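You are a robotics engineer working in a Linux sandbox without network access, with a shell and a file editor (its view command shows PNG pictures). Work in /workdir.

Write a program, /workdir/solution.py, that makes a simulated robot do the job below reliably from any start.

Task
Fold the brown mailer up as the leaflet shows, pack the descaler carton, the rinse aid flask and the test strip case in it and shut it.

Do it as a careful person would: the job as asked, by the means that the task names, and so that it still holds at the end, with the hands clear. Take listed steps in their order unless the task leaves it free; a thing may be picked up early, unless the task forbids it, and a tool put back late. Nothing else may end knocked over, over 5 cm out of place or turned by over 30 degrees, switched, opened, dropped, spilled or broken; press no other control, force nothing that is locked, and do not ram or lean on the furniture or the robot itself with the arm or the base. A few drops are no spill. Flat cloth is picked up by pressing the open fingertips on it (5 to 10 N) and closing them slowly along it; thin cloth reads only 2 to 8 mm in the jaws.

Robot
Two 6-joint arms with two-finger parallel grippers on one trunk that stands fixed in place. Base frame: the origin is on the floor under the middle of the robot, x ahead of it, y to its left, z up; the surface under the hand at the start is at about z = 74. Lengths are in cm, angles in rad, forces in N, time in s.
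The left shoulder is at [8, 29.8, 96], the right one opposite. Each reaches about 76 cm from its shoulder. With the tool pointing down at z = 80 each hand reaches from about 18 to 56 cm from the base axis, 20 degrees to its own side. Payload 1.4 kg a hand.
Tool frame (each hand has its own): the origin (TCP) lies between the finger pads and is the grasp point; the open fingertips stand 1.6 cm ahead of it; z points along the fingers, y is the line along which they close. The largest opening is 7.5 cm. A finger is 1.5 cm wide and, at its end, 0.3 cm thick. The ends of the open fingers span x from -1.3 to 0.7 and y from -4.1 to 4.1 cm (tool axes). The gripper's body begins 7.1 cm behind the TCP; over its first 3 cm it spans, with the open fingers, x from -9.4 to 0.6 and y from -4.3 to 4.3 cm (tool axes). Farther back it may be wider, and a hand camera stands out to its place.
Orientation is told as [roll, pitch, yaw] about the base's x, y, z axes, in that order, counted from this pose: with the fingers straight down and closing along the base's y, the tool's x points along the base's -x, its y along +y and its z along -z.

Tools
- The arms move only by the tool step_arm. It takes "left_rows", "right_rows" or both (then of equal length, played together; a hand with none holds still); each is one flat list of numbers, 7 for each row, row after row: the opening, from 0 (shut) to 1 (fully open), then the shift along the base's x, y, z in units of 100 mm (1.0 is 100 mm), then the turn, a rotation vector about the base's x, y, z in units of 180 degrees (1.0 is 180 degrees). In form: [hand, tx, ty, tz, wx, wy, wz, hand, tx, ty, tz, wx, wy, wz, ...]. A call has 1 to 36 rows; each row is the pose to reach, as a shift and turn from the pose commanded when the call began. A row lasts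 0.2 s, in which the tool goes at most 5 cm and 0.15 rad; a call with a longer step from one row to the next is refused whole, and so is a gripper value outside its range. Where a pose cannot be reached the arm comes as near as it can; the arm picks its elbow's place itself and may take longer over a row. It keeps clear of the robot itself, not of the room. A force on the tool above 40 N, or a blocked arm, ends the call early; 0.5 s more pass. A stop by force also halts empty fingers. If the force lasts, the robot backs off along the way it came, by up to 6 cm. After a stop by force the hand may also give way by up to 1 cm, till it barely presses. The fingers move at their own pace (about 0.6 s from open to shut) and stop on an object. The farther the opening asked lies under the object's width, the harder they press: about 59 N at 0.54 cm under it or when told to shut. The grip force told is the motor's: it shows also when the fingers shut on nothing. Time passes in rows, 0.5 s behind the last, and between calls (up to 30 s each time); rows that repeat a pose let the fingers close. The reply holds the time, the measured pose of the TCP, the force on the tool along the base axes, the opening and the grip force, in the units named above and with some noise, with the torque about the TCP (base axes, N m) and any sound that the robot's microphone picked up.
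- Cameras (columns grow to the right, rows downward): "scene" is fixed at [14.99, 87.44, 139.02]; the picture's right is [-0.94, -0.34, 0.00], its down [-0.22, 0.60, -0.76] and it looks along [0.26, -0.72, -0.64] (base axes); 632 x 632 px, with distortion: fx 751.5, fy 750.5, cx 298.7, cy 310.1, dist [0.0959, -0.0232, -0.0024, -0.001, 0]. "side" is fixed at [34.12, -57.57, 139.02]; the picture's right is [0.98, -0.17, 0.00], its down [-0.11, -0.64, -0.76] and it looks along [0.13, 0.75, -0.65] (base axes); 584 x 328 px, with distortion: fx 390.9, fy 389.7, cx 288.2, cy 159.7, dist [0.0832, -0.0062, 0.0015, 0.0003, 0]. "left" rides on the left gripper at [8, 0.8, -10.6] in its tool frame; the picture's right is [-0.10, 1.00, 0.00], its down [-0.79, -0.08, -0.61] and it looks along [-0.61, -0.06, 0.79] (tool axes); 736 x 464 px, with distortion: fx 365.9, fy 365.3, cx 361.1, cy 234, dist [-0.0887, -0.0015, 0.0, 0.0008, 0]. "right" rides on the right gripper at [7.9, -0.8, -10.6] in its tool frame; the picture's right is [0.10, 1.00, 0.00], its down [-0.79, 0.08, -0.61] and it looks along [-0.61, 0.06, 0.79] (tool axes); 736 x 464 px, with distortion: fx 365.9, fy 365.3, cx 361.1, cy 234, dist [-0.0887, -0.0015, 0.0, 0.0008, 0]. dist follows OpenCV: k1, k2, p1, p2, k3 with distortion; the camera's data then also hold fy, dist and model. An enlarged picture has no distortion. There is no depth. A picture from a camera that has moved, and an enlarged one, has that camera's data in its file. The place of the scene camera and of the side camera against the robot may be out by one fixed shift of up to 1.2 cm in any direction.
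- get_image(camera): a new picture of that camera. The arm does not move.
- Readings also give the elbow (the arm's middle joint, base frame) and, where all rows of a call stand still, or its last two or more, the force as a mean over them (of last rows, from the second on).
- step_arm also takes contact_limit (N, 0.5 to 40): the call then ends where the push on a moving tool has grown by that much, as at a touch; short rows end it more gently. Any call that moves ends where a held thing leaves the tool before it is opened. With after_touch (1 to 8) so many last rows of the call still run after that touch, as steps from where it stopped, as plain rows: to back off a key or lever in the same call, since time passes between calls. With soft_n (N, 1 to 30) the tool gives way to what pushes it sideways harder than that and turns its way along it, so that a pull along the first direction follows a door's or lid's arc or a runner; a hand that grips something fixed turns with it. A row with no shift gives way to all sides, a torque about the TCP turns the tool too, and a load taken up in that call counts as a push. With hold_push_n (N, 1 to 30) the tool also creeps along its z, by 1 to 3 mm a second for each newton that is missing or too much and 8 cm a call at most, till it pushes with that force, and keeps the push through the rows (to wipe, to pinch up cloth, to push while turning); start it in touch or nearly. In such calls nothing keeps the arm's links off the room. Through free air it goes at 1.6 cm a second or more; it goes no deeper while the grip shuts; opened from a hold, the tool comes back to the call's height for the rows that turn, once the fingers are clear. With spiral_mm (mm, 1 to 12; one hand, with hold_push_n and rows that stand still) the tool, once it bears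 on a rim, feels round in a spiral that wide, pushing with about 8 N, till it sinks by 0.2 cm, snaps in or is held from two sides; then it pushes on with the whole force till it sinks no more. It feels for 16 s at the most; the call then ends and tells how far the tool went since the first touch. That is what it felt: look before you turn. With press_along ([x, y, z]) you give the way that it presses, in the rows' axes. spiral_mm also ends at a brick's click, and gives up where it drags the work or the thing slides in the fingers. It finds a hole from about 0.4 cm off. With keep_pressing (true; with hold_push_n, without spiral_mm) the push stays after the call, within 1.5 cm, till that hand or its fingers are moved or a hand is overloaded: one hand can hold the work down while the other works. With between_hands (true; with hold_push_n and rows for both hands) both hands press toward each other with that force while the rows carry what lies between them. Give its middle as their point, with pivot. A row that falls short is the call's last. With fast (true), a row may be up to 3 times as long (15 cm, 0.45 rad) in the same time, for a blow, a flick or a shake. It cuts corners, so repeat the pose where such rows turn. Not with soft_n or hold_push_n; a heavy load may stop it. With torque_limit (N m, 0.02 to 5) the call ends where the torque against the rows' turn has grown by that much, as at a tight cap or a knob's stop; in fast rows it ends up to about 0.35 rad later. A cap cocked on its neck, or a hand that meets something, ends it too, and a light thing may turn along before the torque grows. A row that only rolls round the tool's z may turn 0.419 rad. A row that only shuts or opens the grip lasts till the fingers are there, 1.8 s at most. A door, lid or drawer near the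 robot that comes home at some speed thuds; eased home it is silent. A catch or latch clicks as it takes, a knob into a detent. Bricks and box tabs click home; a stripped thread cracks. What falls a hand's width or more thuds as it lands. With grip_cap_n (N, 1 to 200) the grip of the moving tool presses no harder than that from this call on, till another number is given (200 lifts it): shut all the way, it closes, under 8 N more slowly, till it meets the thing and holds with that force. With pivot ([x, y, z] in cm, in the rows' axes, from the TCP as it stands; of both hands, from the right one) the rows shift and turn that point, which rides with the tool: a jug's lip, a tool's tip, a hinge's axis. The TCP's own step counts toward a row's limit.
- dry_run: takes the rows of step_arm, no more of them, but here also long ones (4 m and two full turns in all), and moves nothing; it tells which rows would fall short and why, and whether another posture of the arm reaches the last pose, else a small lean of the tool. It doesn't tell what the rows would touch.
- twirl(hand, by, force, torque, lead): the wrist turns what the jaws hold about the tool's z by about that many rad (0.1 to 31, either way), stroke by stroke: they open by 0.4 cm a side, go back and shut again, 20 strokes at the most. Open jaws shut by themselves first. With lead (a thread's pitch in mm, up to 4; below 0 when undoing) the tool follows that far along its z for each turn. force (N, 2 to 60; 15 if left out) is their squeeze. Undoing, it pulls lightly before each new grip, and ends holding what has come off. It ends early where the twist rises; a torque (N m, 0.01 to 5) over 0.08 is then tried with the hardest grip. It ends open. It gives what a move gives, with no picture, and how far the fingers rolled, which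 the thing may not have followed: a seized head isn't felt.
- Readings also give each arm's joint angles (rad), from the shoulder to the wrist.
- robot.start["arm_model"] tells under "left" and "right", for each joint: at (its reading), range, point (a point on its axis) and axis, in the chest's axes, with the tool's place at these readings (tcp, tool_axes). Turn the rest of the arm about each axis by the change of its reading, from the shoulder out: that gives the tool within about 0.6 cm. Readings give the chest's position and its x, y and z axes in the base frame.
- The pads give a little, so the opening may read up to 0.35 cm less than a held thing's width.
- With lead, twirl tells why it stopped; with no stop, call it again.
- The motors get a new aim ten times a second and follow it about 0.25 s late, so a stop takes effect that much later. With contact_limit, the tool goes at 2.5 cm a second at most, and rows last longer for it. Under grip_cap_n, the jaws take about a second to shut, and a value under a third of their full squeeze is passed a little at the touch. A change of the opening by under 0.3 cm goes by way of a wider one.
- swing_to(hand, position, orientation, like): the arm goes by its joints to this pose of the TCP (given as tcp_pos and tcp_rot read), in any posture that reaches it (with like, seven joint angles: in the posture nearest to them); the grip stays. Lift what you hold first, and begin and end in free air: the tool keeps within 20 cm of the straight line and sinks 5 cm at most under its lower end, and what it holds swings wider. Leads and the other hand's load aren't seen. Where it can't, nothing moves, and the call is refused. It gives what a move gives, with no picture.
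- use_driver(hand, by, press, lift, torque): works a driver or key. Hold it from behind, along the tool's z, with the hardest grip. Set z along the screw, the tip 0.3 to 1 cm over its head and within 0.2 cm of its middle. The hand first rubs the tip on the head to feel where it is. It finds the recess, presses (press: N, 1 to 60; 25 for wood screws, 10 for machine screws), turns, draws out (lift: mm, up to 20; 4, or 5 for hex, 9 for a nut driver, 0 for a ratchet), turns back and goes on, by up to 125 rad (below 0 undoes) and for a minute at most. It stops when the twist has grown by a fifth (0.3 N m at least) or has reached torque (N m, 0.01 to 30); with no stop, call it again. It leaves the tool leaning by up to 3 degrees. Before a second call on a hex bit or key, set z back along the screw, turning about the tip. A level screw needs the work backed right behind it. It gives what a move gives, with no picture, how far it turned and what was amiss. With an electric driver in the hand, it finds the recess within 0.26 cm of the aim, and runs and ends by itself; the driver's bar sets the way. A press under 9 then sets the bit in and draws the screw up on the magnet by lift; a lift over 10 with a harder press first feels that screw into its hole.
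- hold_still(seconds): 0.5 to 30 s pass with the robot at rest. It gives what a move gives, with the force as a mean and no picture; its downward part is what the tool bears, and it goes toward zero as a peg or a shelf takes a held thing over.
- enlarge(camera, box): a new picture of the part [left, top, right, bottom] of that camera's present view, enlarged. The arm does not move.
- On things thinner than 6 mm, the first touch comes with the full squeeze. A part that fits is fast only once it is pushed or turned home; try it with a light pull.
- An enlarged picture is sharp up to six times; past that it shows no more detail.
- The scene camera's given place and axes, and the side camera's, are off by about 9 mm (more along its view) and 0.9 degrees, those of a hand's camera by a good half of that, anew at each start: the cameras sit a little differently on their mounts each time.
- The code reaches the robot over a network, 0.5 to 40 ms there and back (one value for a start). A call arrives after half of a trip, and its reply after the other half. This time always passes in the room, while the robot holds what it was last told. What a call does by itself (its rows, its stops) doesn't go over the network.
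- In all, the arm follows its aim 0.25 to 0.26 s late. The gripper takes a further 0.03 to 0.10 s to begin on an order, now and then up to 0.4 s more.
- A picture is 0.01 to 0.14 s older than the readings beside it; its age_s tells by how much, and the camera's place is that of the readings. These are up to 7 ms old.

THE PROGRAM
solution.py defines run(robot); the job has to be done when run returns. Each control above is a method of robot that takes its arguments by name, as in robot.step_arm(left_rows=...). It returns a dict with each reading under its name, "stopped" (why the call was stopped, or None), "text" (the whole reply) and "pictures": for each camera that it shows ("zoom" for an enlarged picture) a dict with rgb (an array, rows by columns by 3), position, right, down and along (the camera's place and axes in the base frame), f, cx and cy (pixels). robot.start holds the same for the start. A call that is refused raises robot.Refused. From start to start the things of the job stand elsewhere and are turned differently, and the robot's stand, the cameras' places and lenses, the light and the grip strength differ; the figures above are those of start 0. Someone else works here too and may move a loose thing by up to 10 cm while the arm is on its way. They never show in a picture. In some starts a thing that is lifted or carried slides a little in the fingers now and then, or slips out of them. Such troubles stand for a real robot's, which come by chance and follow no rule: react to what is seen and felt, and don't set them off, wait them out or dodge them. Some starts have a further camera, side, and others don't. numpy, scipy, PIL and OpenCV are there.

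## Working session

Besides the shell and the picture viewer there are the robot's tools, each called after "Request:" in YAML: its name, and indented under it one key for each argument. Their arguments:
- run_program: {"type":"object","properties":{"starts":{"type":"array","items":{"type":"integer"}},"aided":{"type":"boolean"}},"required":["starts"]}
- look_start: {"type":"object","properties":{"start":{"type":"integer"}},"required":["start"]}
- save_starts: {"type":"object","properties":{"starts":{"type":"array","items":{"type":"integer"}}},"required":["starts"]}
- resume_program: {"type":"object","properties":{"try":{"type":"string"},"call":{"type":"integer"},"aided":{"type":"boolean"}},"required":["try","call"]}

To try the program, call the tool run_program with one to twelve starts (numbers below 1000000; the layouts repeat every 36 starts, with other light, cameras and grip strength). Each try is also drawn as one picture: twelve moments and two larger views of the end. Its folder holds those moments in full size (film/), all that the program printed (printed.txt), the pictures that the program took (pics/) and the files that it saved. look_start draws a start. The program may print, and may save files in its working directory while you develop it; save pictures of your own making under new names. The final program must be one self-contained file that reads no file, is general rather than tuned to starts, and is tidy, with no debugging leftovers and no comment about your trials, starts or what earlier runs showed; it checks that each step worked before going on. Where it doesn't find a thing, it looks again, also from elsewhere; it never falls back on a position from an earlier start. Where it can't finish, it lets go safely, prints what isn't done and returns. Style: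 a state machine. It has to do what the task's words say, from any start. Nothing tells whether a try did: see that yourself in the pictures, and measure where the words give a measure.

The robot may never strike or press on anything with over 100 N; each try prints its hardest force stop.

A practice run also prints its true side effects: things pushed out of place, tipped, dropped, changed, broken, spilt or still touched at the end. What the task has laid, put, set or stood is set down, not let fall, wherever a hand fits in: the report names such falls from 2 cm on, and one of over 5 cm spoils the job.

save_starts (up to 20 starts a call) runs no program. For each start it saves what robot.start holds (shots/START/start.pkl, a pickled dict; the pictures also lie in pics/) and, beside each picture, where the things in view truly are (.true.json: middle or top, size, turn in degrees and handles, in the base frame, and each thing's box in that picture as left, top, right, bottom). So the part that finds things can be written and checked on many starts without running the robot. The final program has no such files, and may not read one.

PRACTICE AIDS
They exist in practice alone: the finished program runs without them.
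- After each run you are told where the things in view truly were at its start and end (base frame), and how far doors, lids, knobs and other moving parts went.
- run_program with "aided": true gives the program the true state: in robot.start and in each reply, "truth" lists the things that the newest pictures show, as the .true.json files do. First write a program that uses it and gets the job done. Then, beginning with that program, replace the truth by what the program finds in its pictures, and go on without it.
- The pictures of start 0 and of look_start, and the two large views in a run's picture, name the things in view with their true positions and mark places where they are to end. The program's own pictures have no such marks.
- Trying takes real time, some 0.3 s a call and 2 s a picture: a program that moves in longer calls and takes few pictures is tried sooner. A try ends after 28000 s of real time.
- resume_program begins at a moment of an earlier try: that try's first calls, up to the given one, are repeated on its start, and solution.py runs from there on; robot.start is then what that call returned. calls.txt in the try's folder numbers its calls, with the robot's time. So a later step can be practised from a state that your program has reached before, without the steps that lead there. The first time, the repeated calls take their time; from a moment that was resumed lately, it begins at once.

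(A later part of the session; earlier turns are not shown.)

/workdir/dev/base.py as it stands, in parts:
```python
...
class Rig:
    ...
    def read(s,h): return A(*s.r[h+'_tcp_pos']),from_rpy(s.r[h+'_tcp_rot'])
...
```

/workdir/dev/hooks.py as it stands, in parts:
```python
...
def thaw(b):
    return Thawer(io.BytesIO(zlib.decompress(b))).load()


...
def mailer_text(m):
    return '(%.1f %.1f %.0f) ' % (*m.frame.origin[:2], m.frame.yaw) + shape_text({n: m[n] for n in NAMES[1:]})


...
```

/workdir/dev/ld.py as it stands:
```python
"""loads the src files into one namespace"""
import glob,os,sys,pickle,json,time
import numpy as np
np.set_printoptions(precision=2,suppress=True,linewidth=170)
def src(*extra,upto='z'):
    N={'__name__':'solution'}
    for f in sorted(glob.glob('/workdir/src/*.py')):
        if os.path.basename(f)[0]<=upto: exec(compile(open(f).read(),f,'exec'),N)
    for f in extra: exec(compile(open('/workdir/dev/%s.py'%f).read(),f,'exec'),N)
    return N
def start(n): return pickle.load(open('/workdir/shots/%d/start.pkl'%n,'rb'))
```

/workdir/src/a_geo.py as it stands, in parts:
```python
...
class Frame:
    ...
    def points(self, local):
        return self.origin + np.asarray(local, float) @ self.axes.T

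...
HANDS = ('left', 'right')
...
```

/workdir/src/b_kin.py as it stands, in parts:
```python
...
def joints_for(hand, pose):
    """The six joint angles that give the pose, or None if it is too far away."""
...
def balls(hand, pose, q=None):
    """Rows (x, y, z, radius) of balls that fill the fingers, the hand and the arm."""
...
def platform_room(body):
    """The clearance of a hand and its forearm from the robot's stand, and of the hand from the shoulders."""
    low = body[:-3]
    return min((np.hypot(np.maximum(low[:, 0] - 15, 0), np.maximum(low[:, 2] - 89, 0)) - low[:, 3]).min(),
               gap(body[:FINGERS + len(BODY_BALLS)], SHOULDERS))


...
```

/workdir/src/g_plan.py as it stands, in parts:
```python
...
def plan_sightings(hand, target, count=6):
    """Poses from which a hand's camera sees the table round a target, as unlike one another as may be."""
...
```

```bash
cd /workdir; cat src/i_job.py; cat dev/build.py dev/x1.py sim/off.py
```

```text
# ------------------------------------------------------------- state machine

SEARCH = (((30, 30, 98), (42, 38)), ((36, 26, 100), (60, 26)), ((24, 36, 102), (30, 42)), ((34, 14, 100), (52, 8)),
          ((24, 18, 102), (28, 18)))
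STANDING = {'front': 72, 'right wing': 86, 'left wing': 86, 'back': 66}
VISITS = {'inspect': 150, 'recover': 25, 'carry': 12, 'pry': 7}
ITEM_GRIP = 25


def lone(name, angles):
    return [{name: angle} for angle in angles]


def side_shape(side, outer, top, inner):
    return {side + ' outer': outer, side + ' top': top, side + ' inner': inner}


class Job(Crew):
    """The states.  Each is a method that returns the next state, or nothing to have the work inspected."""

    def __init__(self, robot):
        super().__init__(robot)
        self.table = self.needed_room = None
        self.items, self.packed, self.locked = {}, [], set()
        self.visits = Counter()

    def work(self, state=('survey',)):
        while state != ('done',):
            self.visits[state] += 1
            if self.visits[state] > VISITS.get(state[0], 5):
                return self.give_up(state)
            state = self.step(state)
        print('The mailer is packed and shut.')

    def step(self, state):
        try:
            return getattr(self, state[0])(*state[1:]) or ('inspect',)
        except Setback as setback:
            print(f'{" ".join(state)}: {setback}')
            return 'recover',

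    def recover(self):
        """Gets both hands off the work."""
        if self.laden:
            self.set_down(self.laden)
        for hand in reversed(list(self.releases)):
            pose = self.pose(hand).opened(min(FULL_WIDTH, self.width(hand) + 2))
            self.releases.pop(hand)
            self.arm[hand].cap = FULL_GRIP
            self.play({hand: [pose, pose, pose.drawn(3), pose.drawn(5).raised(4)]}, step=1.5)
        return ('survey',) if self.table is None else None

    def give_up(self, state):
        try:
            self.recover()
            if self.mailer:
                self.park_both()
        except Setback as setback:
            print(setback)
        left = [name for name in ITEMS if name not in self.packed]
        print(f'Not done: the step "{" ".join(state)}" keeps failing.', f'Not packed: {", ".join(left)}.' * bool(left),
              'The mailer is not shut.')

    def inspect(self):
        """Looks at the work with both hands and names the next state."""
        self.park_both()
        self.look(HANDS, 1.5)
        return self.next_state()

    def next_state(self):
        mailer = self.mailer
        for name in ITEMS:
            if name not in self.items and name not in self.packed:
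                return 'find', name
        if mailer['back'] < STANDING['back'] and not self.locked:
            for name, frame in self.items.items():
                if in_the_way(name, frame, self.needed_room):
                    return 'shift', name
            if mailer['back'] < 10 and not mailer.frame.near(self.table.flat_place, 2.5, 7):
                return self.raising(first_flap(mailer)) or ('carry',)
            return self.raising('right wing') or self.raising('left wing') or ('crank',)
        if not mailer.frame.near(BUILDING_PLACE, 2.2, 6):
            return 'carry',
        if not self.locked and self.raising('front'):
            return self.raising('front')
        for side in ('right', 'left'):
            if mailer[side + ' outer'] < 20 and min(mailer[side + ' front ear'], mailer[side + ' back ear']) < 70:
                return 'twist_ears', side
        for side in ('right', 'left'):
            if side not in self.locked:
                return ('pry', side + ' inner') if mailer[side + ' inner'] < LIFTED else ('roll', side)
        for name in ITEMS:
            if name not in self.packed:
                return 'pack', name
        return 'shut_lid',

    def raising(self, flap):
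        """The state that takes a flap further toward standing, if it does not stand."""
        if self.mailer[flap] < STANDING[flap]:
            return ('pry' if self.mailer[flap] < LIFTED else 'fold'), flap
        return None

    def survey(self):
        """Finds the blank and the items, and measures the errors of the arms and their cameras against the blank."""
        for hand in HANDS:
            self.restart(hand, self.width(hand))
        views = [self.view(camera) for camera in ('scene', *HANDS)]
        for hand, view in zip(HANDS, views[1:]):
            self.calibration.fingers[hand] = fit_fingers(hand, [view])
            self.calibration.mounts[hand] = self.calibration.fingers[hand][0]
        fit = Fit(views, Mailer(find_blank(views)[0]), (2, 2, 4), np.zeros(len(NAMES)), (1, 1, 1, 2, 2, 3))
        fit.refine((16, 12, 9, 6, 4))
        self.mailer = fit.mailer()
        self.calibration.sightings, views = [], views[:1]
        for hand in HANDS:
            self.park(OTHER[hand], LOOKOUTS[1:])
            views += self.sight_blank(hand)
        self.mailer = Mailer(self.calibration.solve(self.mailer.frame))
        for hand in HANDS:
            self.relax(hand)
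        for view in views[1:]:
            view.place, view.axes = self.calibration.camera(view.hand, view.joints)
        self.park_both()
        self.note_items(views[1:])
        for name in ITEMS:
            views += [] if name in self.items else self.search(name)
        self.table = Table(views, self.mailer.outline() + [item_corners(name, frame) for name, frame in self.items.items()])
        self.needed_room = self.table.working_room(self.mailer, first_flap(self.mailer))

    def sight_blank(self, hand):
        """Takes pictures of the blank from several sides for the calibration."""
        views = []
        for pose in plan_sightings(hand, self.mailer.frame.points((0, 5, 0))):
            if self.route(hand, pose):
                self.reach(hand, pose)
                view = self.view(hand)
                fit = Fit([view], self.mailer, np.zeros(3), np.zeros(len(NAMES)), (2, 2, 1, 3, 3, 5))
                fit.align(Fit.CAMERAS + np.array([0, 1, 2, 5]), (2, 2, 1, 4))
                fit.refine()
                if fit.share > 0.6:
                    self.calibration.add(hand, view.joints, fit)
                    views.append(view)
        if len(views) < 4:
            raise Setback(f'the {hand} hand has seen too little of the blank')
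        return views

    def note_items(self, views, names=ITEMS):
        for name in names:
            frame, quality = max((find_item(view, name) for view in views), key=lambda sighting: sighting[1])
            if quality > 0.55:
                self.items[name] = frame

    def find(self, name):
        self.search(name)

    def search(self, name):
        """Looks over the table till an item is seen; returns the views that it took."""
        views = []
        for hand, ((x, y, z), (far, aside)) in product(HANDS if name.endswith('flask') else HANDS[::-1], SEARCH):
            k = -SIGN[hand]
            self.reach(hand, gazing(vec(x, k * y, z), vec(far, k * aside, TABLE)))
            views.append(self.view(hand))
            self.note_items(views[-1:], [each for each in ITEMS if each not in self.items and each not in self.packed])
            if name in self.items:
                return views
        raise Setback(f'the {name} is nowhere to be seen')

    def pry(self, flap):
        """Bends a flat flap so far that its edge stays off the table."""
        _, hand, move, _ = plan_prying(self.mailer, flap)
        self.begin(hand, move)
        self.expect({flap: 10}, *lone(flap, (0, 5, 15, 22)))
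        self.do(hand, move['press'], step=0.4, hold=1)
        self.arm[hand].cap = 13
        self.do(hand, move['close'], hold=4)
        self.do(hand, move['lift'], step=2, hold=8)
        self.let_go(hand, move['leave'])

    def fold(self, flap):
        """Folds the front wall or a wing well past square, so that it stays standing."""
        (_, hand, move, swept), holder = plan_wedging(self.mailer, flap)
        self.hold(holder.hand, holder.move)
        self.begin(hand, move)
        self.expect({flap: 84 if flap == 'front' else 102}, *lone(flap, range(0, 112, 8)))
        self.do(hand, move['meet'], step=0.5, hold=1)
        self.do(hand, move['fold'], step=1)
        if flap == 'front':
            self.trim(hand, 0.7)
            self.do(hand, move['fold'][-1:], hold=1)
        self.wait(10 if flap == 'front' else 6)
        self.let_go(hand, move['back'] + move['leave'])
        self.let_go(holder.hand)

    def carry(self):
        """Takes the mailer by a standing flap to the place where the next steps are done."""
        goal = BUILDING_PLACE if self.mailer['back'] > 10 else self.table.flat_place
        (_, hand, move, _), frames = plan_carrying(self.mailer, carrying_frames(self.mailer, goal, self.table.far))
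        self.go_over(hand, move, self.mailer.frame)
        self.park(OTHER[hand], avoid=ease(hand, [frame.pose(move['shut'][0]) for frame in frames])[1])
        self.begin(hand, move)
        self.shut_on(hand, move['shut'])
        grip = move['shut'][0]
        self.play({hand: [frame.pose(grip.raised(0.4)) for frame in [self.mailer.frame] + frames[1:]] + [frames[-1].pose(grip)]},
                  swing=7.4, hold=1)
        self.mailer = self.mailer.moved(frames[-1])
        self.settle(hand)
        self.let_go(hand, move['leave'])

    def crank(self):
        """Folds the back wall."""
        (_, hand, move, _), holder = plan_cranking(self.mailer)
        self.hold(holder.hand, holder.move)
        self.begin(hand, move)
        self.shut_on(hand, move['shut'])
        self.expect({'back': 77, 'lid': -86}, *({'back': angle, 'lid': -angle * 1.1} for angle in range(0, 90, 10)))
        self.do(hand, move['raise_wall'], step=1)
        self.let_go(holder.hand)
        self.park(holder.hand)
        self.do(hand, move['fold'], step=1)
        self.wait(10)
        self.do(hand, move['back'], step=1)
        self.let_go(hand, move['leave'])

    def twist_ears(self, side):
        """Turns the two ears of one side in."""
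        k = SIGN[side]
        self.hold(OTHER[side], holding((-k * 20.5, 0), -k * X, -10))
        for j, wall in ((1, 'back'), (-1, 'front')):
            ear = f'{side} {wall} ear'
            if self.mailer[ear] < 70:
                move = ear_twisting(k, j, self.mailer[wall], self.mailer[ear])
                self.begin(side, move)
                self.shut_on(side, move['shut'])
                self.expect({ear: 90}, *lone(ear, range(0, 110, 12)))
                self.do(side, move['fold'], swing=7.4)
                self.wait(6.5 + 1.5 * j)
                self.do(side, move['back'], swing=7.4)
                self.let_go(side, move['leave'])
        self.let_go(OTHER[side])

    def roll(self, side):
        """Rolls a side wall over the ears and presses its tabs into the slots."""
        k, other = SIGN[side], OTHER[side]
        if other in self.locked:
            self.hold(other, wall_gripping(-k, 0, 4, SIDE_LEAN, 12))
        else:
            self.hold(other, propping(-k, self.mailer['back'], self.mailer[other + ' back ear']))
            self.expect({'back': 90})
        move = side_rolling(k, self.mailer[side + ' outer'] > 25)
        self.begin(side, move)
        self.expect(side_shape(side, 90, 90, 90), *(side_shape(side, *shape) for shape in (
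            (0, 0, 0), (0, 0, 12), (20, 10, 25), (35, 20, 45), (51, 25, 72), (51, 55, 60), (88, 69, 109))))
        self.do(side, move['meet'], step=0.5, hold=1)
        self.do(side, move['sweep'] + move['press'], step=1)
        self.wait(6)
        self.do(side, move['upright'])
        clicks, lock = self.clicks, side_locking(k, 14)
        self.do(side, lock['shut'], hold=2)
        self.arm[side].cap = 12
        self.do(side, lock['loosen'], hold=2)
        self.do(side, lock['slide'], step=0.3)
        self.let_go(side, lock['open'] + move['leave'])
        seat = side_seating(k)
        self.do(side, seat['over'] + seat['down'], hold=2, free=True)
        self.settle(side)
        self.do(side, seat['press'], step=0.4, hold=2)
        self.do(side, seat['leave'], hold=1)
        if self.clicks > clicks:
            self.locked.add(side)
        self.let_go(other)

    def over_item(self, name, hand, move):
        """Takes the hand down to an item, with a look from above and one from close by; returns the item's frame."""
        planned = self.items[name]
        self.go_over(hand, move, planned)
        for path in (move['near'], move['down']):
            frame, quality = find_item(self.view(hand), name)
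            if quality < 0.4:
                del self.items[name]
                raise Setback(f'the {name} is not under the hand')
            frame = self.items[name] = Frame(*frame.origin[:2], planned.yaw + wrap(2 * (frame.yaw - planned.yaw)) / 2)
            if not frame.near(planned, 3, 15):
                raise Setback(f'the {name} lies elsewhere now')
            self.releases[hand] = frame.poses(move['over'])
            self.play({hand: frame.poses([move['near'][0]] + path)}, step=2, hold=1, free=True)
        self.settle(hand)
        return frame

    def pick(self, name, hand, move):
        grip = self.over_item(name, hand, move).pose(move['shut'][0])
        self.arm[hand].cap = ITEM_GRIP
        self.play({hand: [grip]}, hold=6)
        self.laden = hand
        self.check_load(name, hand)
        self.play({hand: [grip.raised(3.2)]}, step=1.2)
        self.check_load(name, hand)

    def check_load(self, name, hand):
        if abs(self.width(hand) - ITEMS[name][0][1]) > 0.9:
            raise Setback(f'the {name} is not in the jaws')

    def set_down(self, hand):
        """Lowers what the jaws hold till it bears on something, and lets go."""
        while self.width(hand) > 1 and self.error(hand)[2] > -0.35 and self.goal(hand).place[2] > TABLE + 1.3:
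            self.play({hand: [self.goal(hand).raised(-0.5)]})
        pose = self.goal(hand).opened(min(FULL_WIDTH, self.width(hand) + 0.9))
        self.arm[hand].cap, self.laden = FULL_GRIP, None
        self.releases.pop(hand, None)
        self.play({hand: [pose] * 4 + [pose.raised(max(7, TABLE + 11.5 - pose.place[2]))]}, step=1.5)

    def shift(self, name):
        """Puts an item where it is out of the way and can be packed from, or drags it nearer."""
        frame, built = self.items[name], self.mailer['back'] > 10
        others = [item_rim(other, place) for other, place in self.items.items() if other != name]
        room = room_map(self.mailer.outline()) - 4 if built else self.needed_room
        grips = plan_picking(name, frame, self.mailer)
        plan = plan_shifting(name, grips, free_spots(name, frame, self.table, room, others))
        if plan is None:
            _, hand, move, _ = plan_dragging(name, frame, self.mailer)
            frame = self.over_item(name, hand, move)
            self.play({hand: frame.poses(move['pull'])}, step=1.2)
            self.releases[hand] = frame.poses(move['leave'])
            self.let_go(hand)
            self.items[name] = Frame(*frame.points(move['pull'][-1].place - move['down'][-1].place)[:2], frame.yaw)
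            self.note_items([self.view(hand)], [name])
            return
        (_, hand, move, _), spot = plan
        self.pick(name, hand, move)
        grip = spot.pose(move['shut'][0])
        self.reach(hand, grip.raised(3.2))
        self.check_load(name, hand)
        self.play({hand: [grip.raised(0.3)]}, step=1, hold=1, free=True)
        self.items[name] = spot
        self.set_down(hand)

    def pack(self, name):
        """Lays an item in the box, on those that are there already."""
        floor = CARD + sum(ITEMS[each][0][2] for each in self.packed)
        plans = plan_packing(name, self.items[name], self.mailer, floor)
        if not plans:
            return 'shift', name
        (_, hand, move, _), (_, _, laying, _) = plans[0]
        self.pick(name, hand, move)
        self.go_over(hand, {'over': laying['beside'] + laying['over']}, self.mailer.frame)
        self.check_load(name, hand)
        self.do(hand, laying['over'], step=2, hold=1, free=True)
        self.settle(hand)
        self.check_load(name, hand)
        self.do(hand, laying['down'], step=1, hold=1, free=True)
        self.set_down(hand)
        self.packed.append(name)
        del self.items[name]

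    def shut_lid(self):
        return 'done',


def run(robot):
    Job(robot).work()
"""build.py [final] | [opt=value ...] [run checkpoint] [+extra]"""
import sys,glob,base64,os
args=sys.argv[1:]
parts=[open(f).read().strip('\n') for f in sorted(glob.glob('/workdir/src/*.py'))]
code='\n\n\n'.join(parts)+'\n'
if args[:1]!=['final']:
    opts=[a for a in args if '=' in a]; extra=[a[1:] for a in args if a[0]=='+']; rest=[a for a in args if '=' not in a and a[0]!='+']
    code+=open('/workdir/dev/hooks.py').read()+''.join(open('/workdir/dev/%s.py'%e).read() for e in extra)+'OPT.update(%s)\n'%', '.join(opts); st=''
    if rest:
        fs=sorted(glob.glob('/workdir/runs/%s*/cp_*%s*.pkl'%(rest[0],rest[1]))); assert len(fs)==1,fs
        st=base64.b64encode(open(fs[0],'rb').read()).decode(); print('try',fs[0].split('/')[-2],'call',int(fs[0].split('/')[-1].split('_')[1]))
    code+='STATE = %r\n'%st
open('/workdir/solution.py','w').write(code); compile(code,'solution.py','exec'); print(len(code.split('\n')),'lines')


def _inspect(self):
    self.park_both()
    for x, y, lean, tail, single in ((36, -30, 38, X, 0), (54, -32, 8, -X, 0), (58, -30, 30, -X, 0), (58, -30, 30, -X, 1), (36, -30, 0, Y, 0), (48, -32, 35, Y, 0)):
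        def at(up, f=0):
            return tips_at(vec(x, y, TABLE + up), -Z, tail, 7.5, -f * Z, lean=lean)
        if ease('right', [at(0)])[0] < 0:
            print('skip', x, lean); continue
        try:
            self.reach('right', at(6)); self.play({'right': [at(0.8), at(0, 3)]}, step=0.5)
            for f in ([36] if single else range(12, 38, 2)):
                self.play({'right': [at(0, f)]}, hold=1); last = self.arm['right'].told; q = self.read_joints('right'); F = self.reading['right_force']
                note = (f, (joints_for('right', last) - q) / DEG, norm(last.place - vec(*self.reading['right_tcp_pos'])), norm(turn_of(last.axes @ pose_at('right', q).axes.T)), F)
        except Setback as e:
            print(e, end=' ')
        print(x, lean, 'last ok', *note)
        self.play({'right': [at(0), at(7)]})
    raise Halt()
Dev.inspect = _inspect
"""runs the final-style code in the offline model, with the truth in place of the cameras"""
import sys; sys.path.insert(0,'/workdir/sim')
import os
from robot import Sim,fk,ik,K as OLDK
from ld import *
from lay import layout
def swing_to(s,hand,position,orientation,like):
    s.qt[hand]=np.delete(like,2); s.cmd[hand]=fk(hand,s.qt[hand]); s.advance(0.5); return s.reply(None)
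Sim.swing_to=swing_to
def make(*extra):
    N=src('hooks',*extra); g=N
    class Off(N['Dev']):
        def checkpoint(self,*a): pass
        def record(self,*a,**k): pass
        def view(self,camera): return None
        def look(self,cameras,reach=1):
            self.mailer,self.shapes=self.true_mailer(),[]; self.log('  look',self.caller(),g['mailer_text'](self.mailer))
            if self.noise is not None: self.mailer=g['Mailer'](g['Frame'](*(self.mailer.frame.origin[:2]+self.noise[:2]),self.mailer.frame.yaw+self.noise[2]),self.mailer.angles)
        def play(self,paths,**k):
            try: super().play(paths,**k)
            finally:
                S=self.robot._r; S.snap(self.caller()[-28:]); H={k:v for k,v in S.hits.items() if v[2]>0.5}
                if H: self.log('        hits','; '.join('%s/%s %.0fN'%(*k,v[2]) for k,v in H.items()))
                S.hits={}
        def survey(self):
            for h in g['HANDS']: self.restart(h,self.width(h))
            self.look(()); self.note_items(())
            self.table=g['Table']([g['View'](p) for p in start(self.n0)['pictures'].values()],self.mailer.outline()+[g['item_corners'](k,f) for k,f in self.items.items()])
            self.needed_room=self.table.working_room(self.mailer,g['first_flap'](self.mailer))
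        def note_items(self,views,names=g['ITEMS']):
            for k in names:
                if k in self.robot.truth: self.items[k]=g['find_item'](None,k)[0]
    def job(S,n0=0,log='/dev/stdout',noise=None):
        N['OPT']['log']=log; j=Off(S); j.n0=n0; j.story=[]; j.noise=noise
        N['find_item']=lambda view,name,floor=0:(g['Frame'](*j.robot.truth[name]['centre'][:2],j.robot.truth[name]['yaw']),1.0)
        return j
    N['job']=job; return N
def sim_for(n,**k):
    T=layout(n); m=T['brown mailer']
    return Sim(m['centre'][:2],m['yaw'],{k:(*T[k]['centre'][:2],T[k]['yaw']) for k in ('descaler carton','rinse aid flask','test strip case')},**k)
if __name__=='__main__':
    N=make(); n=int(sys.argv[1]); S=sim_for(n); j=N['job'](S,n,'/tmp/off%d.txt'%n); t0=time.time()
    try: j.work()
    finally: print(*j.story,'t',j.robot.t,'wall',time.time()-t0)
```

```bash
cd /workdir; cat dev/hooks.py; tail -30 runs/059_start0/log.txt | cut -c1-260; sed -n 20,32p runs/059_start0/calls.txt | cut -c1-300; cat sim/run sim/ld.py
```

```text
# ================================================================ dev harness
import base64, io, pickle, sys, zlib, traceback, time
np.set_printoptions(precision=2, suppress=True, linewidth=200)
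OLD = {n: 'brown mailer ' + {'front': 'front wall', 'back': 'back wall', 'tuck': 'tuck flap'}.get(n, n).replace(' wing', ' lid wing').replace(
    'outer', 'outer wall').replace(' top', ' wall top').replace('inner', 'inner wall') for n in NAMES[1:]}
SHORT = {n: ''.join(w[0] for w in n.split()) if ' ' in n else {'front': 'F', 'back': 'B', 'lid': 'L', 'tuck': 'K'}[n] for n in NAMES[1:]}
OPT = dict(override=True, extra=True, stop=None, until=None)


class Tap:
    def __init__(s, robot):
        s._r, s.n, s.start, s.Refused, s.truth, s.fresh, s.t = robot, 0, robot.start, robot.Refused, {}, set(), 0
        s.pics = 0
        s.take(robot.start)

    def take(s, r):
        s.t = r.get('t', s.t)
        s.fresh = set()
        for thing in r.get('truth') or ():
            s.truth[thing['name']] = dict(thing, at=s.n); s.fresh.add(thing['name'])
        return r

    def __getattr__(s, k):
        f = getattr(s._r, k)
        def call(**kw):
            s.n += 1
            s.pics += k in ('get_image', 'enlarge')
            return s.take(f(**kw))
        return call


class Freezer(pickle.Pickler):
    def persistent_id(self, o):
        return o.__name__ if isinstance(o, type) and globals().get(o.__name__) is o and o.__name__ in ('Pose', 'Frame', 'Mailer', 'Arm', 'Calibration', 'Table') else None


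class Thawer(pickle.Unpickler):
    def persistent_load(self, name):
        return globals()[name]


def freeze(o):
    b = io.BytesIO(); Freezer(b).dump(o); return zlib.compress(b.getvalue())


def thaw(b):
    return Thawer(io.BytesIO(zlib.decompress(b))).load()


def shape_text(angles, only=None):
    return ' '.join('%s%.0f' % (SHORT[n], a) for n, a in angles.items() if abs(a) > 2.4 and (only is None or n in only))


def mailer_text(m):
    return '(%.1f %.1f %.0f) ' % (*m.frame.origin[:2], m.frame.yaw) + shape_text({n: m[n] for n in NAMES[1:]})


class Halt(Exception):
    pass


class Dev(Job):
    def __init__(self, robot):
        super().__init__(Tap(robot))
        self.shift_xy, self.shown = np.zeros(3), {}
        self.file = open(OPT.get('log', 'log.txt'), 'w')

    def log(self, *a, loud=False):
        print('%4d t%4.0f' % (self.robot.n, self.robot.t), *a, file=self.file, flush=True)
        if loud:
            print('%d t%.0f' % (self.robot.n, self.robot.t), *a)

    def true_mailer(self):
        T = self.robot.truth
        if 'brown mailer' not in T:
            return None
        m = T['brown mailer']
        return Mailer(Frame(*(vec(*m['centre'][:2]) + self.shift_xy[:2]), m['yaw']), [0] + [T.get(OLD[n], {}).get('now', 0) for n in NAMES[1:]])

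    def changes(self):
        T, out = self.robot.truth, []
        for n in NAMES[1:]:
            if OLD[n] in self.robot.fresh and abs(T[OLD[n]]['now'] - self.shown.get(n, 0)) > 1.5:
                self.shown[n] = T[OLD[n]]['now']; out.append('%s%.0f' % (SHORT[n], self.shown[n]))
        for n in ('brown mailer', *ITEMS):
            if n in self.robot.fresh:
                now = vec(*T[n]['centre'], T[n]['yaw'] / 7, T[n].get('tilt', 0) / 7)
                if norm(now - self.shown.get(n, 0)) > 0.25:
                    self.shown[n] = now; out.append('%s%s y%.0f t%.0f' % (n.split()[-1], T[n]['centre'], T[n]['yaw'], T[n].get('tilt', 0)))
        return ' '.join(out)

    def caller(self):
        names = [(f.name, f.lineno) for f in traceback.extract_stack()[:-2]]
        names = [x for x in names[[x[0] for x in names].index('step') + 2:] if x[0] not in ('play', 'do', 'look')] if any(x[0] == 'step' for x in names) else names[-2:]
        return '>'.join(x[0] for x in names[-2:]) + (':%d' % (names[0][1] % 1000) if names else '')

    def hand_text(self, h):
        a = self.mailer.frame.axes.T if self.mailer else np.eye(3)
        return '%s e%s F%s w%.2f' % (h[0], np.round(a @ self.error(h), 1), np.round(a @ self.reading[h + '_force']), self.width(h))

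    def call(self, control, **arguments):
        super().call(control, **arguments)
        for l in self.reading['text'].split('\n'):
            if any(w in l for w in ('stopped', 'heard', 'out of reach', 'sound')):
                self.log('   **', l.replace('; the commanded pose is now the measured one', ''))

    def play(self, paths, **manner):
        try:
            super().play(paths, **manner)
        finally:
            self.log('  ', self.caller(), *[self.hand_text(h) for h in paths], '|', self.changes())

    def settle(self, hand, *a):
        super().settle(hand, *a); self.log('   settle', self.hand_text(hand), '|', self.changes())

    def wait(self, seconds):
        super().wait(seconds); self.log('   wait', seconds, '|', self.changes())

    def view(self, camera):
        view = super().view(camera); view.call, view.camera = self.robot.pics - 1, camera
        return view

    def record(self, kind, **data):
        data.update(kind=kind, calibration=self.calibration, truth=self.robot.truth, shift=self.shift_xy, n=self.robot.n, where=self.caller(),
                    reading={k: v for k, v in self.reading.items() if k not in ('pictures', 'truth')})
        open('%s_%04d.pkl' % (kind, self.robot.n), 'wb').write(freeze(data))

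    def look(self, cameras, reach=1.0):
        guess, shapes, first, failed = self.mailer, self.shapes, self.robot.pics, None
        extra = [c for c in ('scene', *HANDS) if c not in cameras] if OPT['extra'] and self.robot.truth else []
        for c in extra:
            self.robot.get_image(camera=c)
        t0 = time.process_time()
        try:
            super().look(cameras, reach)
        except Setback as e:
            failed = e
        self.record('look', cameras=list(cameras), calls=dict(zip([*extra, *cameras], range(first, first + 9))), guess=guess, shapes=shapes, reach=reach, result=self.mailer, first=first)
        true = self.true_mailer()
        self.log('  look', self.caller(), 'FAILED' if failed else '', mailer_text(self.mailer), 'cpu %.1f' % (time.process_time() - t0))
        if true is not None:
            off = {n: self.mailer[n] - true[n] for n in NAMES[1:]}
            d = true.frame.local(self.mailer.frame.origin)
            bad = bool(failed) or not true.frame.near(self.mailer.frame, 0.8, 3.5) or max(abs(v) for n, v in off.items() if not n.endswith(('top', 'inner'))) > 9 or any(
                abs(off[h + ' top'] + off[h + ' inner']) > (5 if true[h + ' inner'] < 20 else 15) for h in HANDS)
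            self.log('       off (%.2f %.2f %.1f)' % (d[0], d[1], wrap(self.mailer.frame.yaw - true.frame.yaw)), shape_text(off), 'OVERRIDE' * (bad and OPT['override']), '|', self.changes())
            if bad and OPT['override']:
                near = true.frame.near(self.mailer.frame, 0.8, 3.5) and not failed
                self.mailer, self.shapes, failed = true.moved(self.mailer.frame) if near else true, [], None
        if failed:
            raise failed

    def survey(self):
        super().survey()
        true = self.true_mailer()
        c = self.calibration
        self.log('  offsets', *[c.offsets[h] / DEG for h in HANDS], 'mounts', *[c.mounts[h] for h in HANDS])
        self.log('  mailer', mailer_text(self.mailer), 'items', {k[:4]: '%.1f %.1f %.0f' % (*f.origin[:2], f.yaw) for k, f in self.items.items()}, 'flat', self.table.flat_place.origin)
        if true is not None:
            self.shift_xy = self.shift_xy + self.mailer.frame.origin - true.frame.origin
            self.log('  shift', self.shift_xy, 'yaw %.1f' % wrap(self.mailer.frame.yaw - true.frame.yaw), 'true items', {k[:4]: (self.robot.truth[k]['centre'], self.robot.truth[k]['yaw']) for k in ITEMS if k in self.robot.truth})

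    def checkpoint(self, name, state):
        data = {k: v for k, v in self.__dict__.items() if k not in ('robot', 'file', 'reading')}
        open('cp_%04d_%s.pkl' % (self.robot.n, name.replace(' ', '_')), 'wb').write(freeze(dict(data=data, state=state, n=self.robot.n, t=self.robot.t, truth=self.robot.truth)))

    def step(self, state):
        if state[0] not in ('inspect', 'recover'):
            if state[0] == OPT['stop'] or OPT['until'] and self.robot.t > OPT['until']:
                self.checkpoint(' '.join(state), state)
                raise Halt(state)
            self.story.append('%s@%.0f' % (state[0][:5] + ''.join('.' + ''.join(w[0] for w in s.split()) for s in state[1:]), self.robot.t))
        self.checkpoint(' '.join(state), state)
        self.log('STATE', *state)
        after = super().step(state)
        if after == ('recover',):
            self.log('SETBACK'); self.story.append('!')
        return after


def run(robot):
    job, state = Dev(robot), ('survey',)
    job.story = []
    if STATE:
        saved = thaw(base64.b64decode(STATE))
        job.__dict__.update(saved['data'])
        job.robot.n, state, job.story = saved['n'], OPT.get('state', saved['state']), []
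        job.robot.truth = {**saved['truth'], **job.robot.truth}
        job.visits[state] -= 1
        if 'left_joint angles' not in job.reading:
            job.wait(0.5)
    try:
        job.work(state)
    except Halt as e:
        print('halted', e)
    except Exception:
        traceback.print_exc(file=sys.stdout); traceback.print_exc(file=job.file)
    print(*job.story, 'end t%.0f' % job.robot.t)
    job.log('END', *job.story)
  63 t  91    ** right hand out of reach, approached as far as the arm can: row 1 (row 1: the arm would meet the robot's body; short by 1.4 cm and 0.07 rad)
  64 t  92    sight_blank>reach:294 r e[-0. -0. -0.] F[ 1. -0.  1.] w7.49 | 
  64 t  92 SETBACK
  64 t  92 STATE recover
  64 t  92 STATE survey
  70 t  95    sight_blank>reach:294 l e[ 0.  -0.2  0.2] F[-0. -1.  1.] w7.49 | 
  72 t  97    sight_blank>reach:294 l e[ 0.2 -0.3  0. ] F[ 2.  2. -1.] w7.49 | 
  74 t 101    sight_blank>reach:294 l e[-0.2  0.  -0.1] F[-0. -1.  2.] w7.49 | 
  76 t 103    sight_blank>reach:294 l e[0.2 0.1 0.1] F[ 3. -0. -1.] w7.49 | 
  78 t 106    sight_blank>reach:294 l e[ 0.1 -0.1 -0.3] F[ 4. -0. -1.] w7.49 | 
  80 t 113    survey>park:294 l e[-0.  -0.   0.1] F[-1. -2.  1.] w7.49 | 
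  81 t 114    ** right hand out of reach, approached as far as the arm can: row 1 (row 1: the arm would meet the robot's body; short by 1.5 cm and 0.087 rad)
  82 t 114    sight_blank>reach:294 r e[ 0. -0.  0.] F[-0.  0.  1.] w7.49 | 
  82 t 114 SETBACK
  82 t 114 STATE recover
  82 t 114 STATE survey
  88 t 118    sight_blank>reach:294 l e[-0.2 -0.1  0.2] F[-1. -0.  1.] w7.49 | 
  90 t 120    sight_blank>reach:294 l e[ 0.3 -0.1 -0.2] F[ 4.  2. -1.] w7.49 | 
  92 t 123    sight_blank>reach:294 l e[-0.1  0.1  0.1] F[-1. -2.  2.] w7.49 | 
  94 t 126    sight_blank>reach:294 l e[-0.1  0.3  0. ] F[ 3.  0. -2.] w7.49 | 
  96 t 129    sight_blank>reach:294 l e[ 0.1 -0.2 -0.1] F[ 4.  0. -1.] w7.49 | 
  98 t 136    survey>park:294 l e[0.2 0.1 0.1] F[-0. -2.  2.] w7.49 | 
  99 t 136    ** right hand out of reach, approached as far as the arm can: row 1 (row 1: the arm would meet the robot's body; short by 1.5 cm and 0.087 rad)
 100 t 137    sight_blank>reach:294 r e[0. 0. 0.] F[ 0. -0.  0.] w7.49 | 
 100 t 137 SETBACK
 100 t 137 STATE recover
 101 t 140    park_both>park:722 l e[-0.1 -0.1  0. ] F[ 2.  0. -2.] w7.49 | 
 102 t 140    ** right hand out of reach, approached as far as the arm can: row 1 (row 1: the arm would meet the robot's body; short by 1.6 cm and 0.07 rad)
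 103 t 141    park_both>park:722 r e[0. 0. 0.] F[-0. -0. -0.] w7.49 | 
 103 t 141 END surve@0 ! surve@47 ! surve@69 ! surve@92 ! surve@114 !
20 35.4 s get_image
21 38.6 s step_arm
22 38.6 s get_image
23 41.0 s step_arm
24 41.0 s get_image
25 44.5 s step_arm
26 44.5 s get_image
27 46.1 s step_arm
28 46.8 s swing_to
29 47.5 s swing_to
30 48.3 s swing_to
31 48.3 s get_image
32 48.3 s get_image
#!/bin/bash
cd /workdir; PYTHONPATH=/workdir/sim:/workdir/dev:$PYTHONPATH OMP_NUM_THREADS=1 OPENBLAS_NUM_THREADS=1 exec python3 "$@"cat: sim/ld.py: No such file or directory
```

```bash
cd /workdir; ls runs/059_start0
```

```text
calls.txt
cp_0000_survey.pkl
cp_0028_recover.pkl
cp_0028_survey.pkl
cp_0046_recover.pkl
cp_0046_survey.pkl
cp_0064_recover.pkl
cp_0064_survey.pkl
cp_0082_recover.pkl
cp_0082_survey.pkl
cp_0100_recover.pkl
film
film.png
log.txt
pics
printed.txt
solution.py
```

```bash
cd /workdir; head -22 runs/059_start0/log.txt | cut -c1-220; cat dev/ld.py; cat > /tmp/a4.py <<'E'
from ld import *
N=src('hooks'); globals().update(N)
cp=thaw(open('/workdir/runs/059_start0/cp_0028_recover.pkl','rb').read())
d=cp['data']; m=d['mailer']; print(mailer_text(m))
for h in HANDS:
    for p in plan_sightings(h,m.frame.points((0,5,0))):
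        q=joints_for(h,p); b=balls(h,p,q)
        print(h,p.place,p.axes[:,2],q,'plat %.1f'%platform_room(b))
    g=d['arm'][h].goal; q=joints_for(h,g); print('goal',g.place,g.axes[:,2],-g.axes[:,0],q,platform_room(balls(h,g)))
E
sim/run /tmp/a4.py
```

```text
   0 t   0 STATE survey
   6 t   6    sight_blank>reach:294 l e[-0.  -0.1 -0.2] F[-0. -3.  1.] w7.49 | mailer[40.9, 17.5, 74.1] y122 t0 case[57.8, -12.6, 74.8] y-137 t0 carton[32.3, -14.8, 74.9] y130 t0 flask[35.6, 48.7, 75.0] y-142 t0
   8 t   8    sight_blank>reach:294 l e[-0.1 -0.4  0.2] F[ 3.  2. -1.] w7.49 | 
  10 t  12    sight_blank>reach:294 l e[-0.2  0.  -0.2] F[ 1. -1.  2.] w7.49 | 
  12 t  14    sight_blank>reach:294 l e[0.1 0.2 0.3] F[ 3.  2. -1.] w7.49 | 
  14 t  20    sight_blank>reach:294 l e[-0.1 -0.   0.3] F[-0. -1.  2.] w7.49 | 
  16 t  27    survey>park:294 l e[-0.   0.1  0.2] F[-1. -1.  1.] w7.49 | 
  17 t  33    sight_blank>reach:294 r e[ 0.   0.1 -0. ] F[-1. -3.  1.] w7.49 | 
  19 t  35    sight_blank>reach:294 r e[-0.  -0.3  0.2] F[-1.  4. -2.] w7.49 | 
  21 t  39    sight_blank>reach:294 r e[ 0.2 -0.1 -0.2] F[-0. -1.  2.] w7.49 | 
  23 t  41    sight_blank>reach:294 r e[-0.1  0.4  0.3] F[-1.  2. -1.] w7.49 | 
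  25 t  44    sight_blank>reach:294 r e[-0.1 -0.2 -0.2] F[-3.  3. -2.] w7.49 | 
  27 t  46    ** right hand out of reach, approached as far as the arm can: row 5 (row 5: the arm would meet the robot's body; short by 0.3 cm and 0.017 rad)
  28 t  47    sight_blank>reach:294 r e[ 0.   0.1 -0.1] F[0. 1. 0.] w7.49 | 
  28 t  47 SETBACK
  28 t  47 STATE recover
  28 t  47 STATE survey
  34 t  50    sight_blank>reach:294 l e[-0.1 -0.1  0. ] F[-1. -0.  1.] w7.49 | 
  36 t  52    sight_blank>reach:294 l e[ 0.3  0.1 -0.2] F[ 3.  2. -0.] w7.49 | 
  38 t  55    sight_blank>reach:294 l e[-0.1 -0.  -0.1] F[-0.  1.  2.] w7.49 | 
  40 t  58    sight_blank>reach:294 l e[ 0.  -0.  -0.1] F[ 4.  1. -2.] w7.49 | 
  42 t  61    sight_blank>reach:294 l e[-0.2 -0.  -0. ] F[ 4. -0. -1.] w7.49 | 
"""loads the src files into one namespace"""
import glob,os,sys,pickle,json,time
import numpy as np
np.set_printoptions(precision=2,suppress=True,linewidth=170)
def src(*extra,upto='z'):
    N={'__name__':'solution'}
    for f in sorted(glob.glob('/workdir/src/*.py')):
        if os.path.basename(f)[0]<=upto: exec(compile(open(f).read(),f,'exec'),N)
    for f in extra: exec(compile(open('/workdir/dev/%s.py'%f).read(),f,'exec'),N)
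    return N
def start(n): return pickle.load(open('/workdir/shots/%d/start.pkl'%n,'rb'))
(40.8 17.6 122) 
left [29.72 34.88 94.  ] [ 0.19 -0.48 -0.86] [-0.4  -0.11  2.09  1.18  1.03 -1.61] plat 10.1
left [39.02 21.53 94.  ] [-0.01 -0.07 -1.  ] [ 0.34  0.29  1.64  1.19  1.5  -1.32] plat 19.2
left [ 17.65  24.27 100.  ] [ 0.36 -0.17 -0.92] [ 0.46 -0.77  2.22  1.27  1.58  0.02] plat 3.6
left [29.87 12.75 94.  ] [ 0.13  0.04 -0.99] [0.57 0.12 1.84 1.09 1.67 0.84] plat 13.8
left [16.61  8.23 94.  ] [ 0.5   0.16 -0.85] [ 1.32 -0.09  2.08  1.2   2.12  1.65] plat 3.7
left [29.24  3.03 94.  ] [ 0.21  0.29 -0.93] [0.91 0.38 1.51 1.36 1.92 1.89] plat 11.2
goal [28. 34. 99.] [ 0.18 -0.37 -0.91] [ 0.4  -0.82  0.41] [-0.3  -0.23  1.97  1.33  1.15 -1.41] 10.199993581645316
right [ 33.92 -24.08  94.  ] [-0.1   0.61 -0.79] [-0.03  0.13  1.88  1.28  0.92 -1.81] plat 14.4
right [34.07 -1.   94.  ] [-0.02  0.04 -1.  ] [ 0.89  0.56  1.26  1.31  1.53 -1.25] plat 14.5
right [ 16.86 -13.97 100.  ] [ 0.23  0.32 -0.92] [ 0.98 -0.51  2.13  1.11  1.58  0.03] plat 5.3
right [24.71 -2.38 94.  ] [ 0.08  0.09 -0.99] [0.96 0.3  1.63 1.1  1.59 0.15] plat 7.4
right [22.52  6.82 94.  ] [ 0.12 -0.05 -0.99] [1.1  0.52 1.31 1.31 1.7  1.52] plat 6.6
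right [ 1.14 -1.87 94.  ] [ 0.62  0.12 -0.78] [1.98 0.15 1.87 1.3  2.23 1.86] plat 3.7
goal [ 8.08  3.64 93.55] [ 0.38 -0.1  -0.92] [ 0.92 -0.08  0.39] [1.58 0.33 1.6  1.32 1.96 1.7 ] 2.8572238999946564
```

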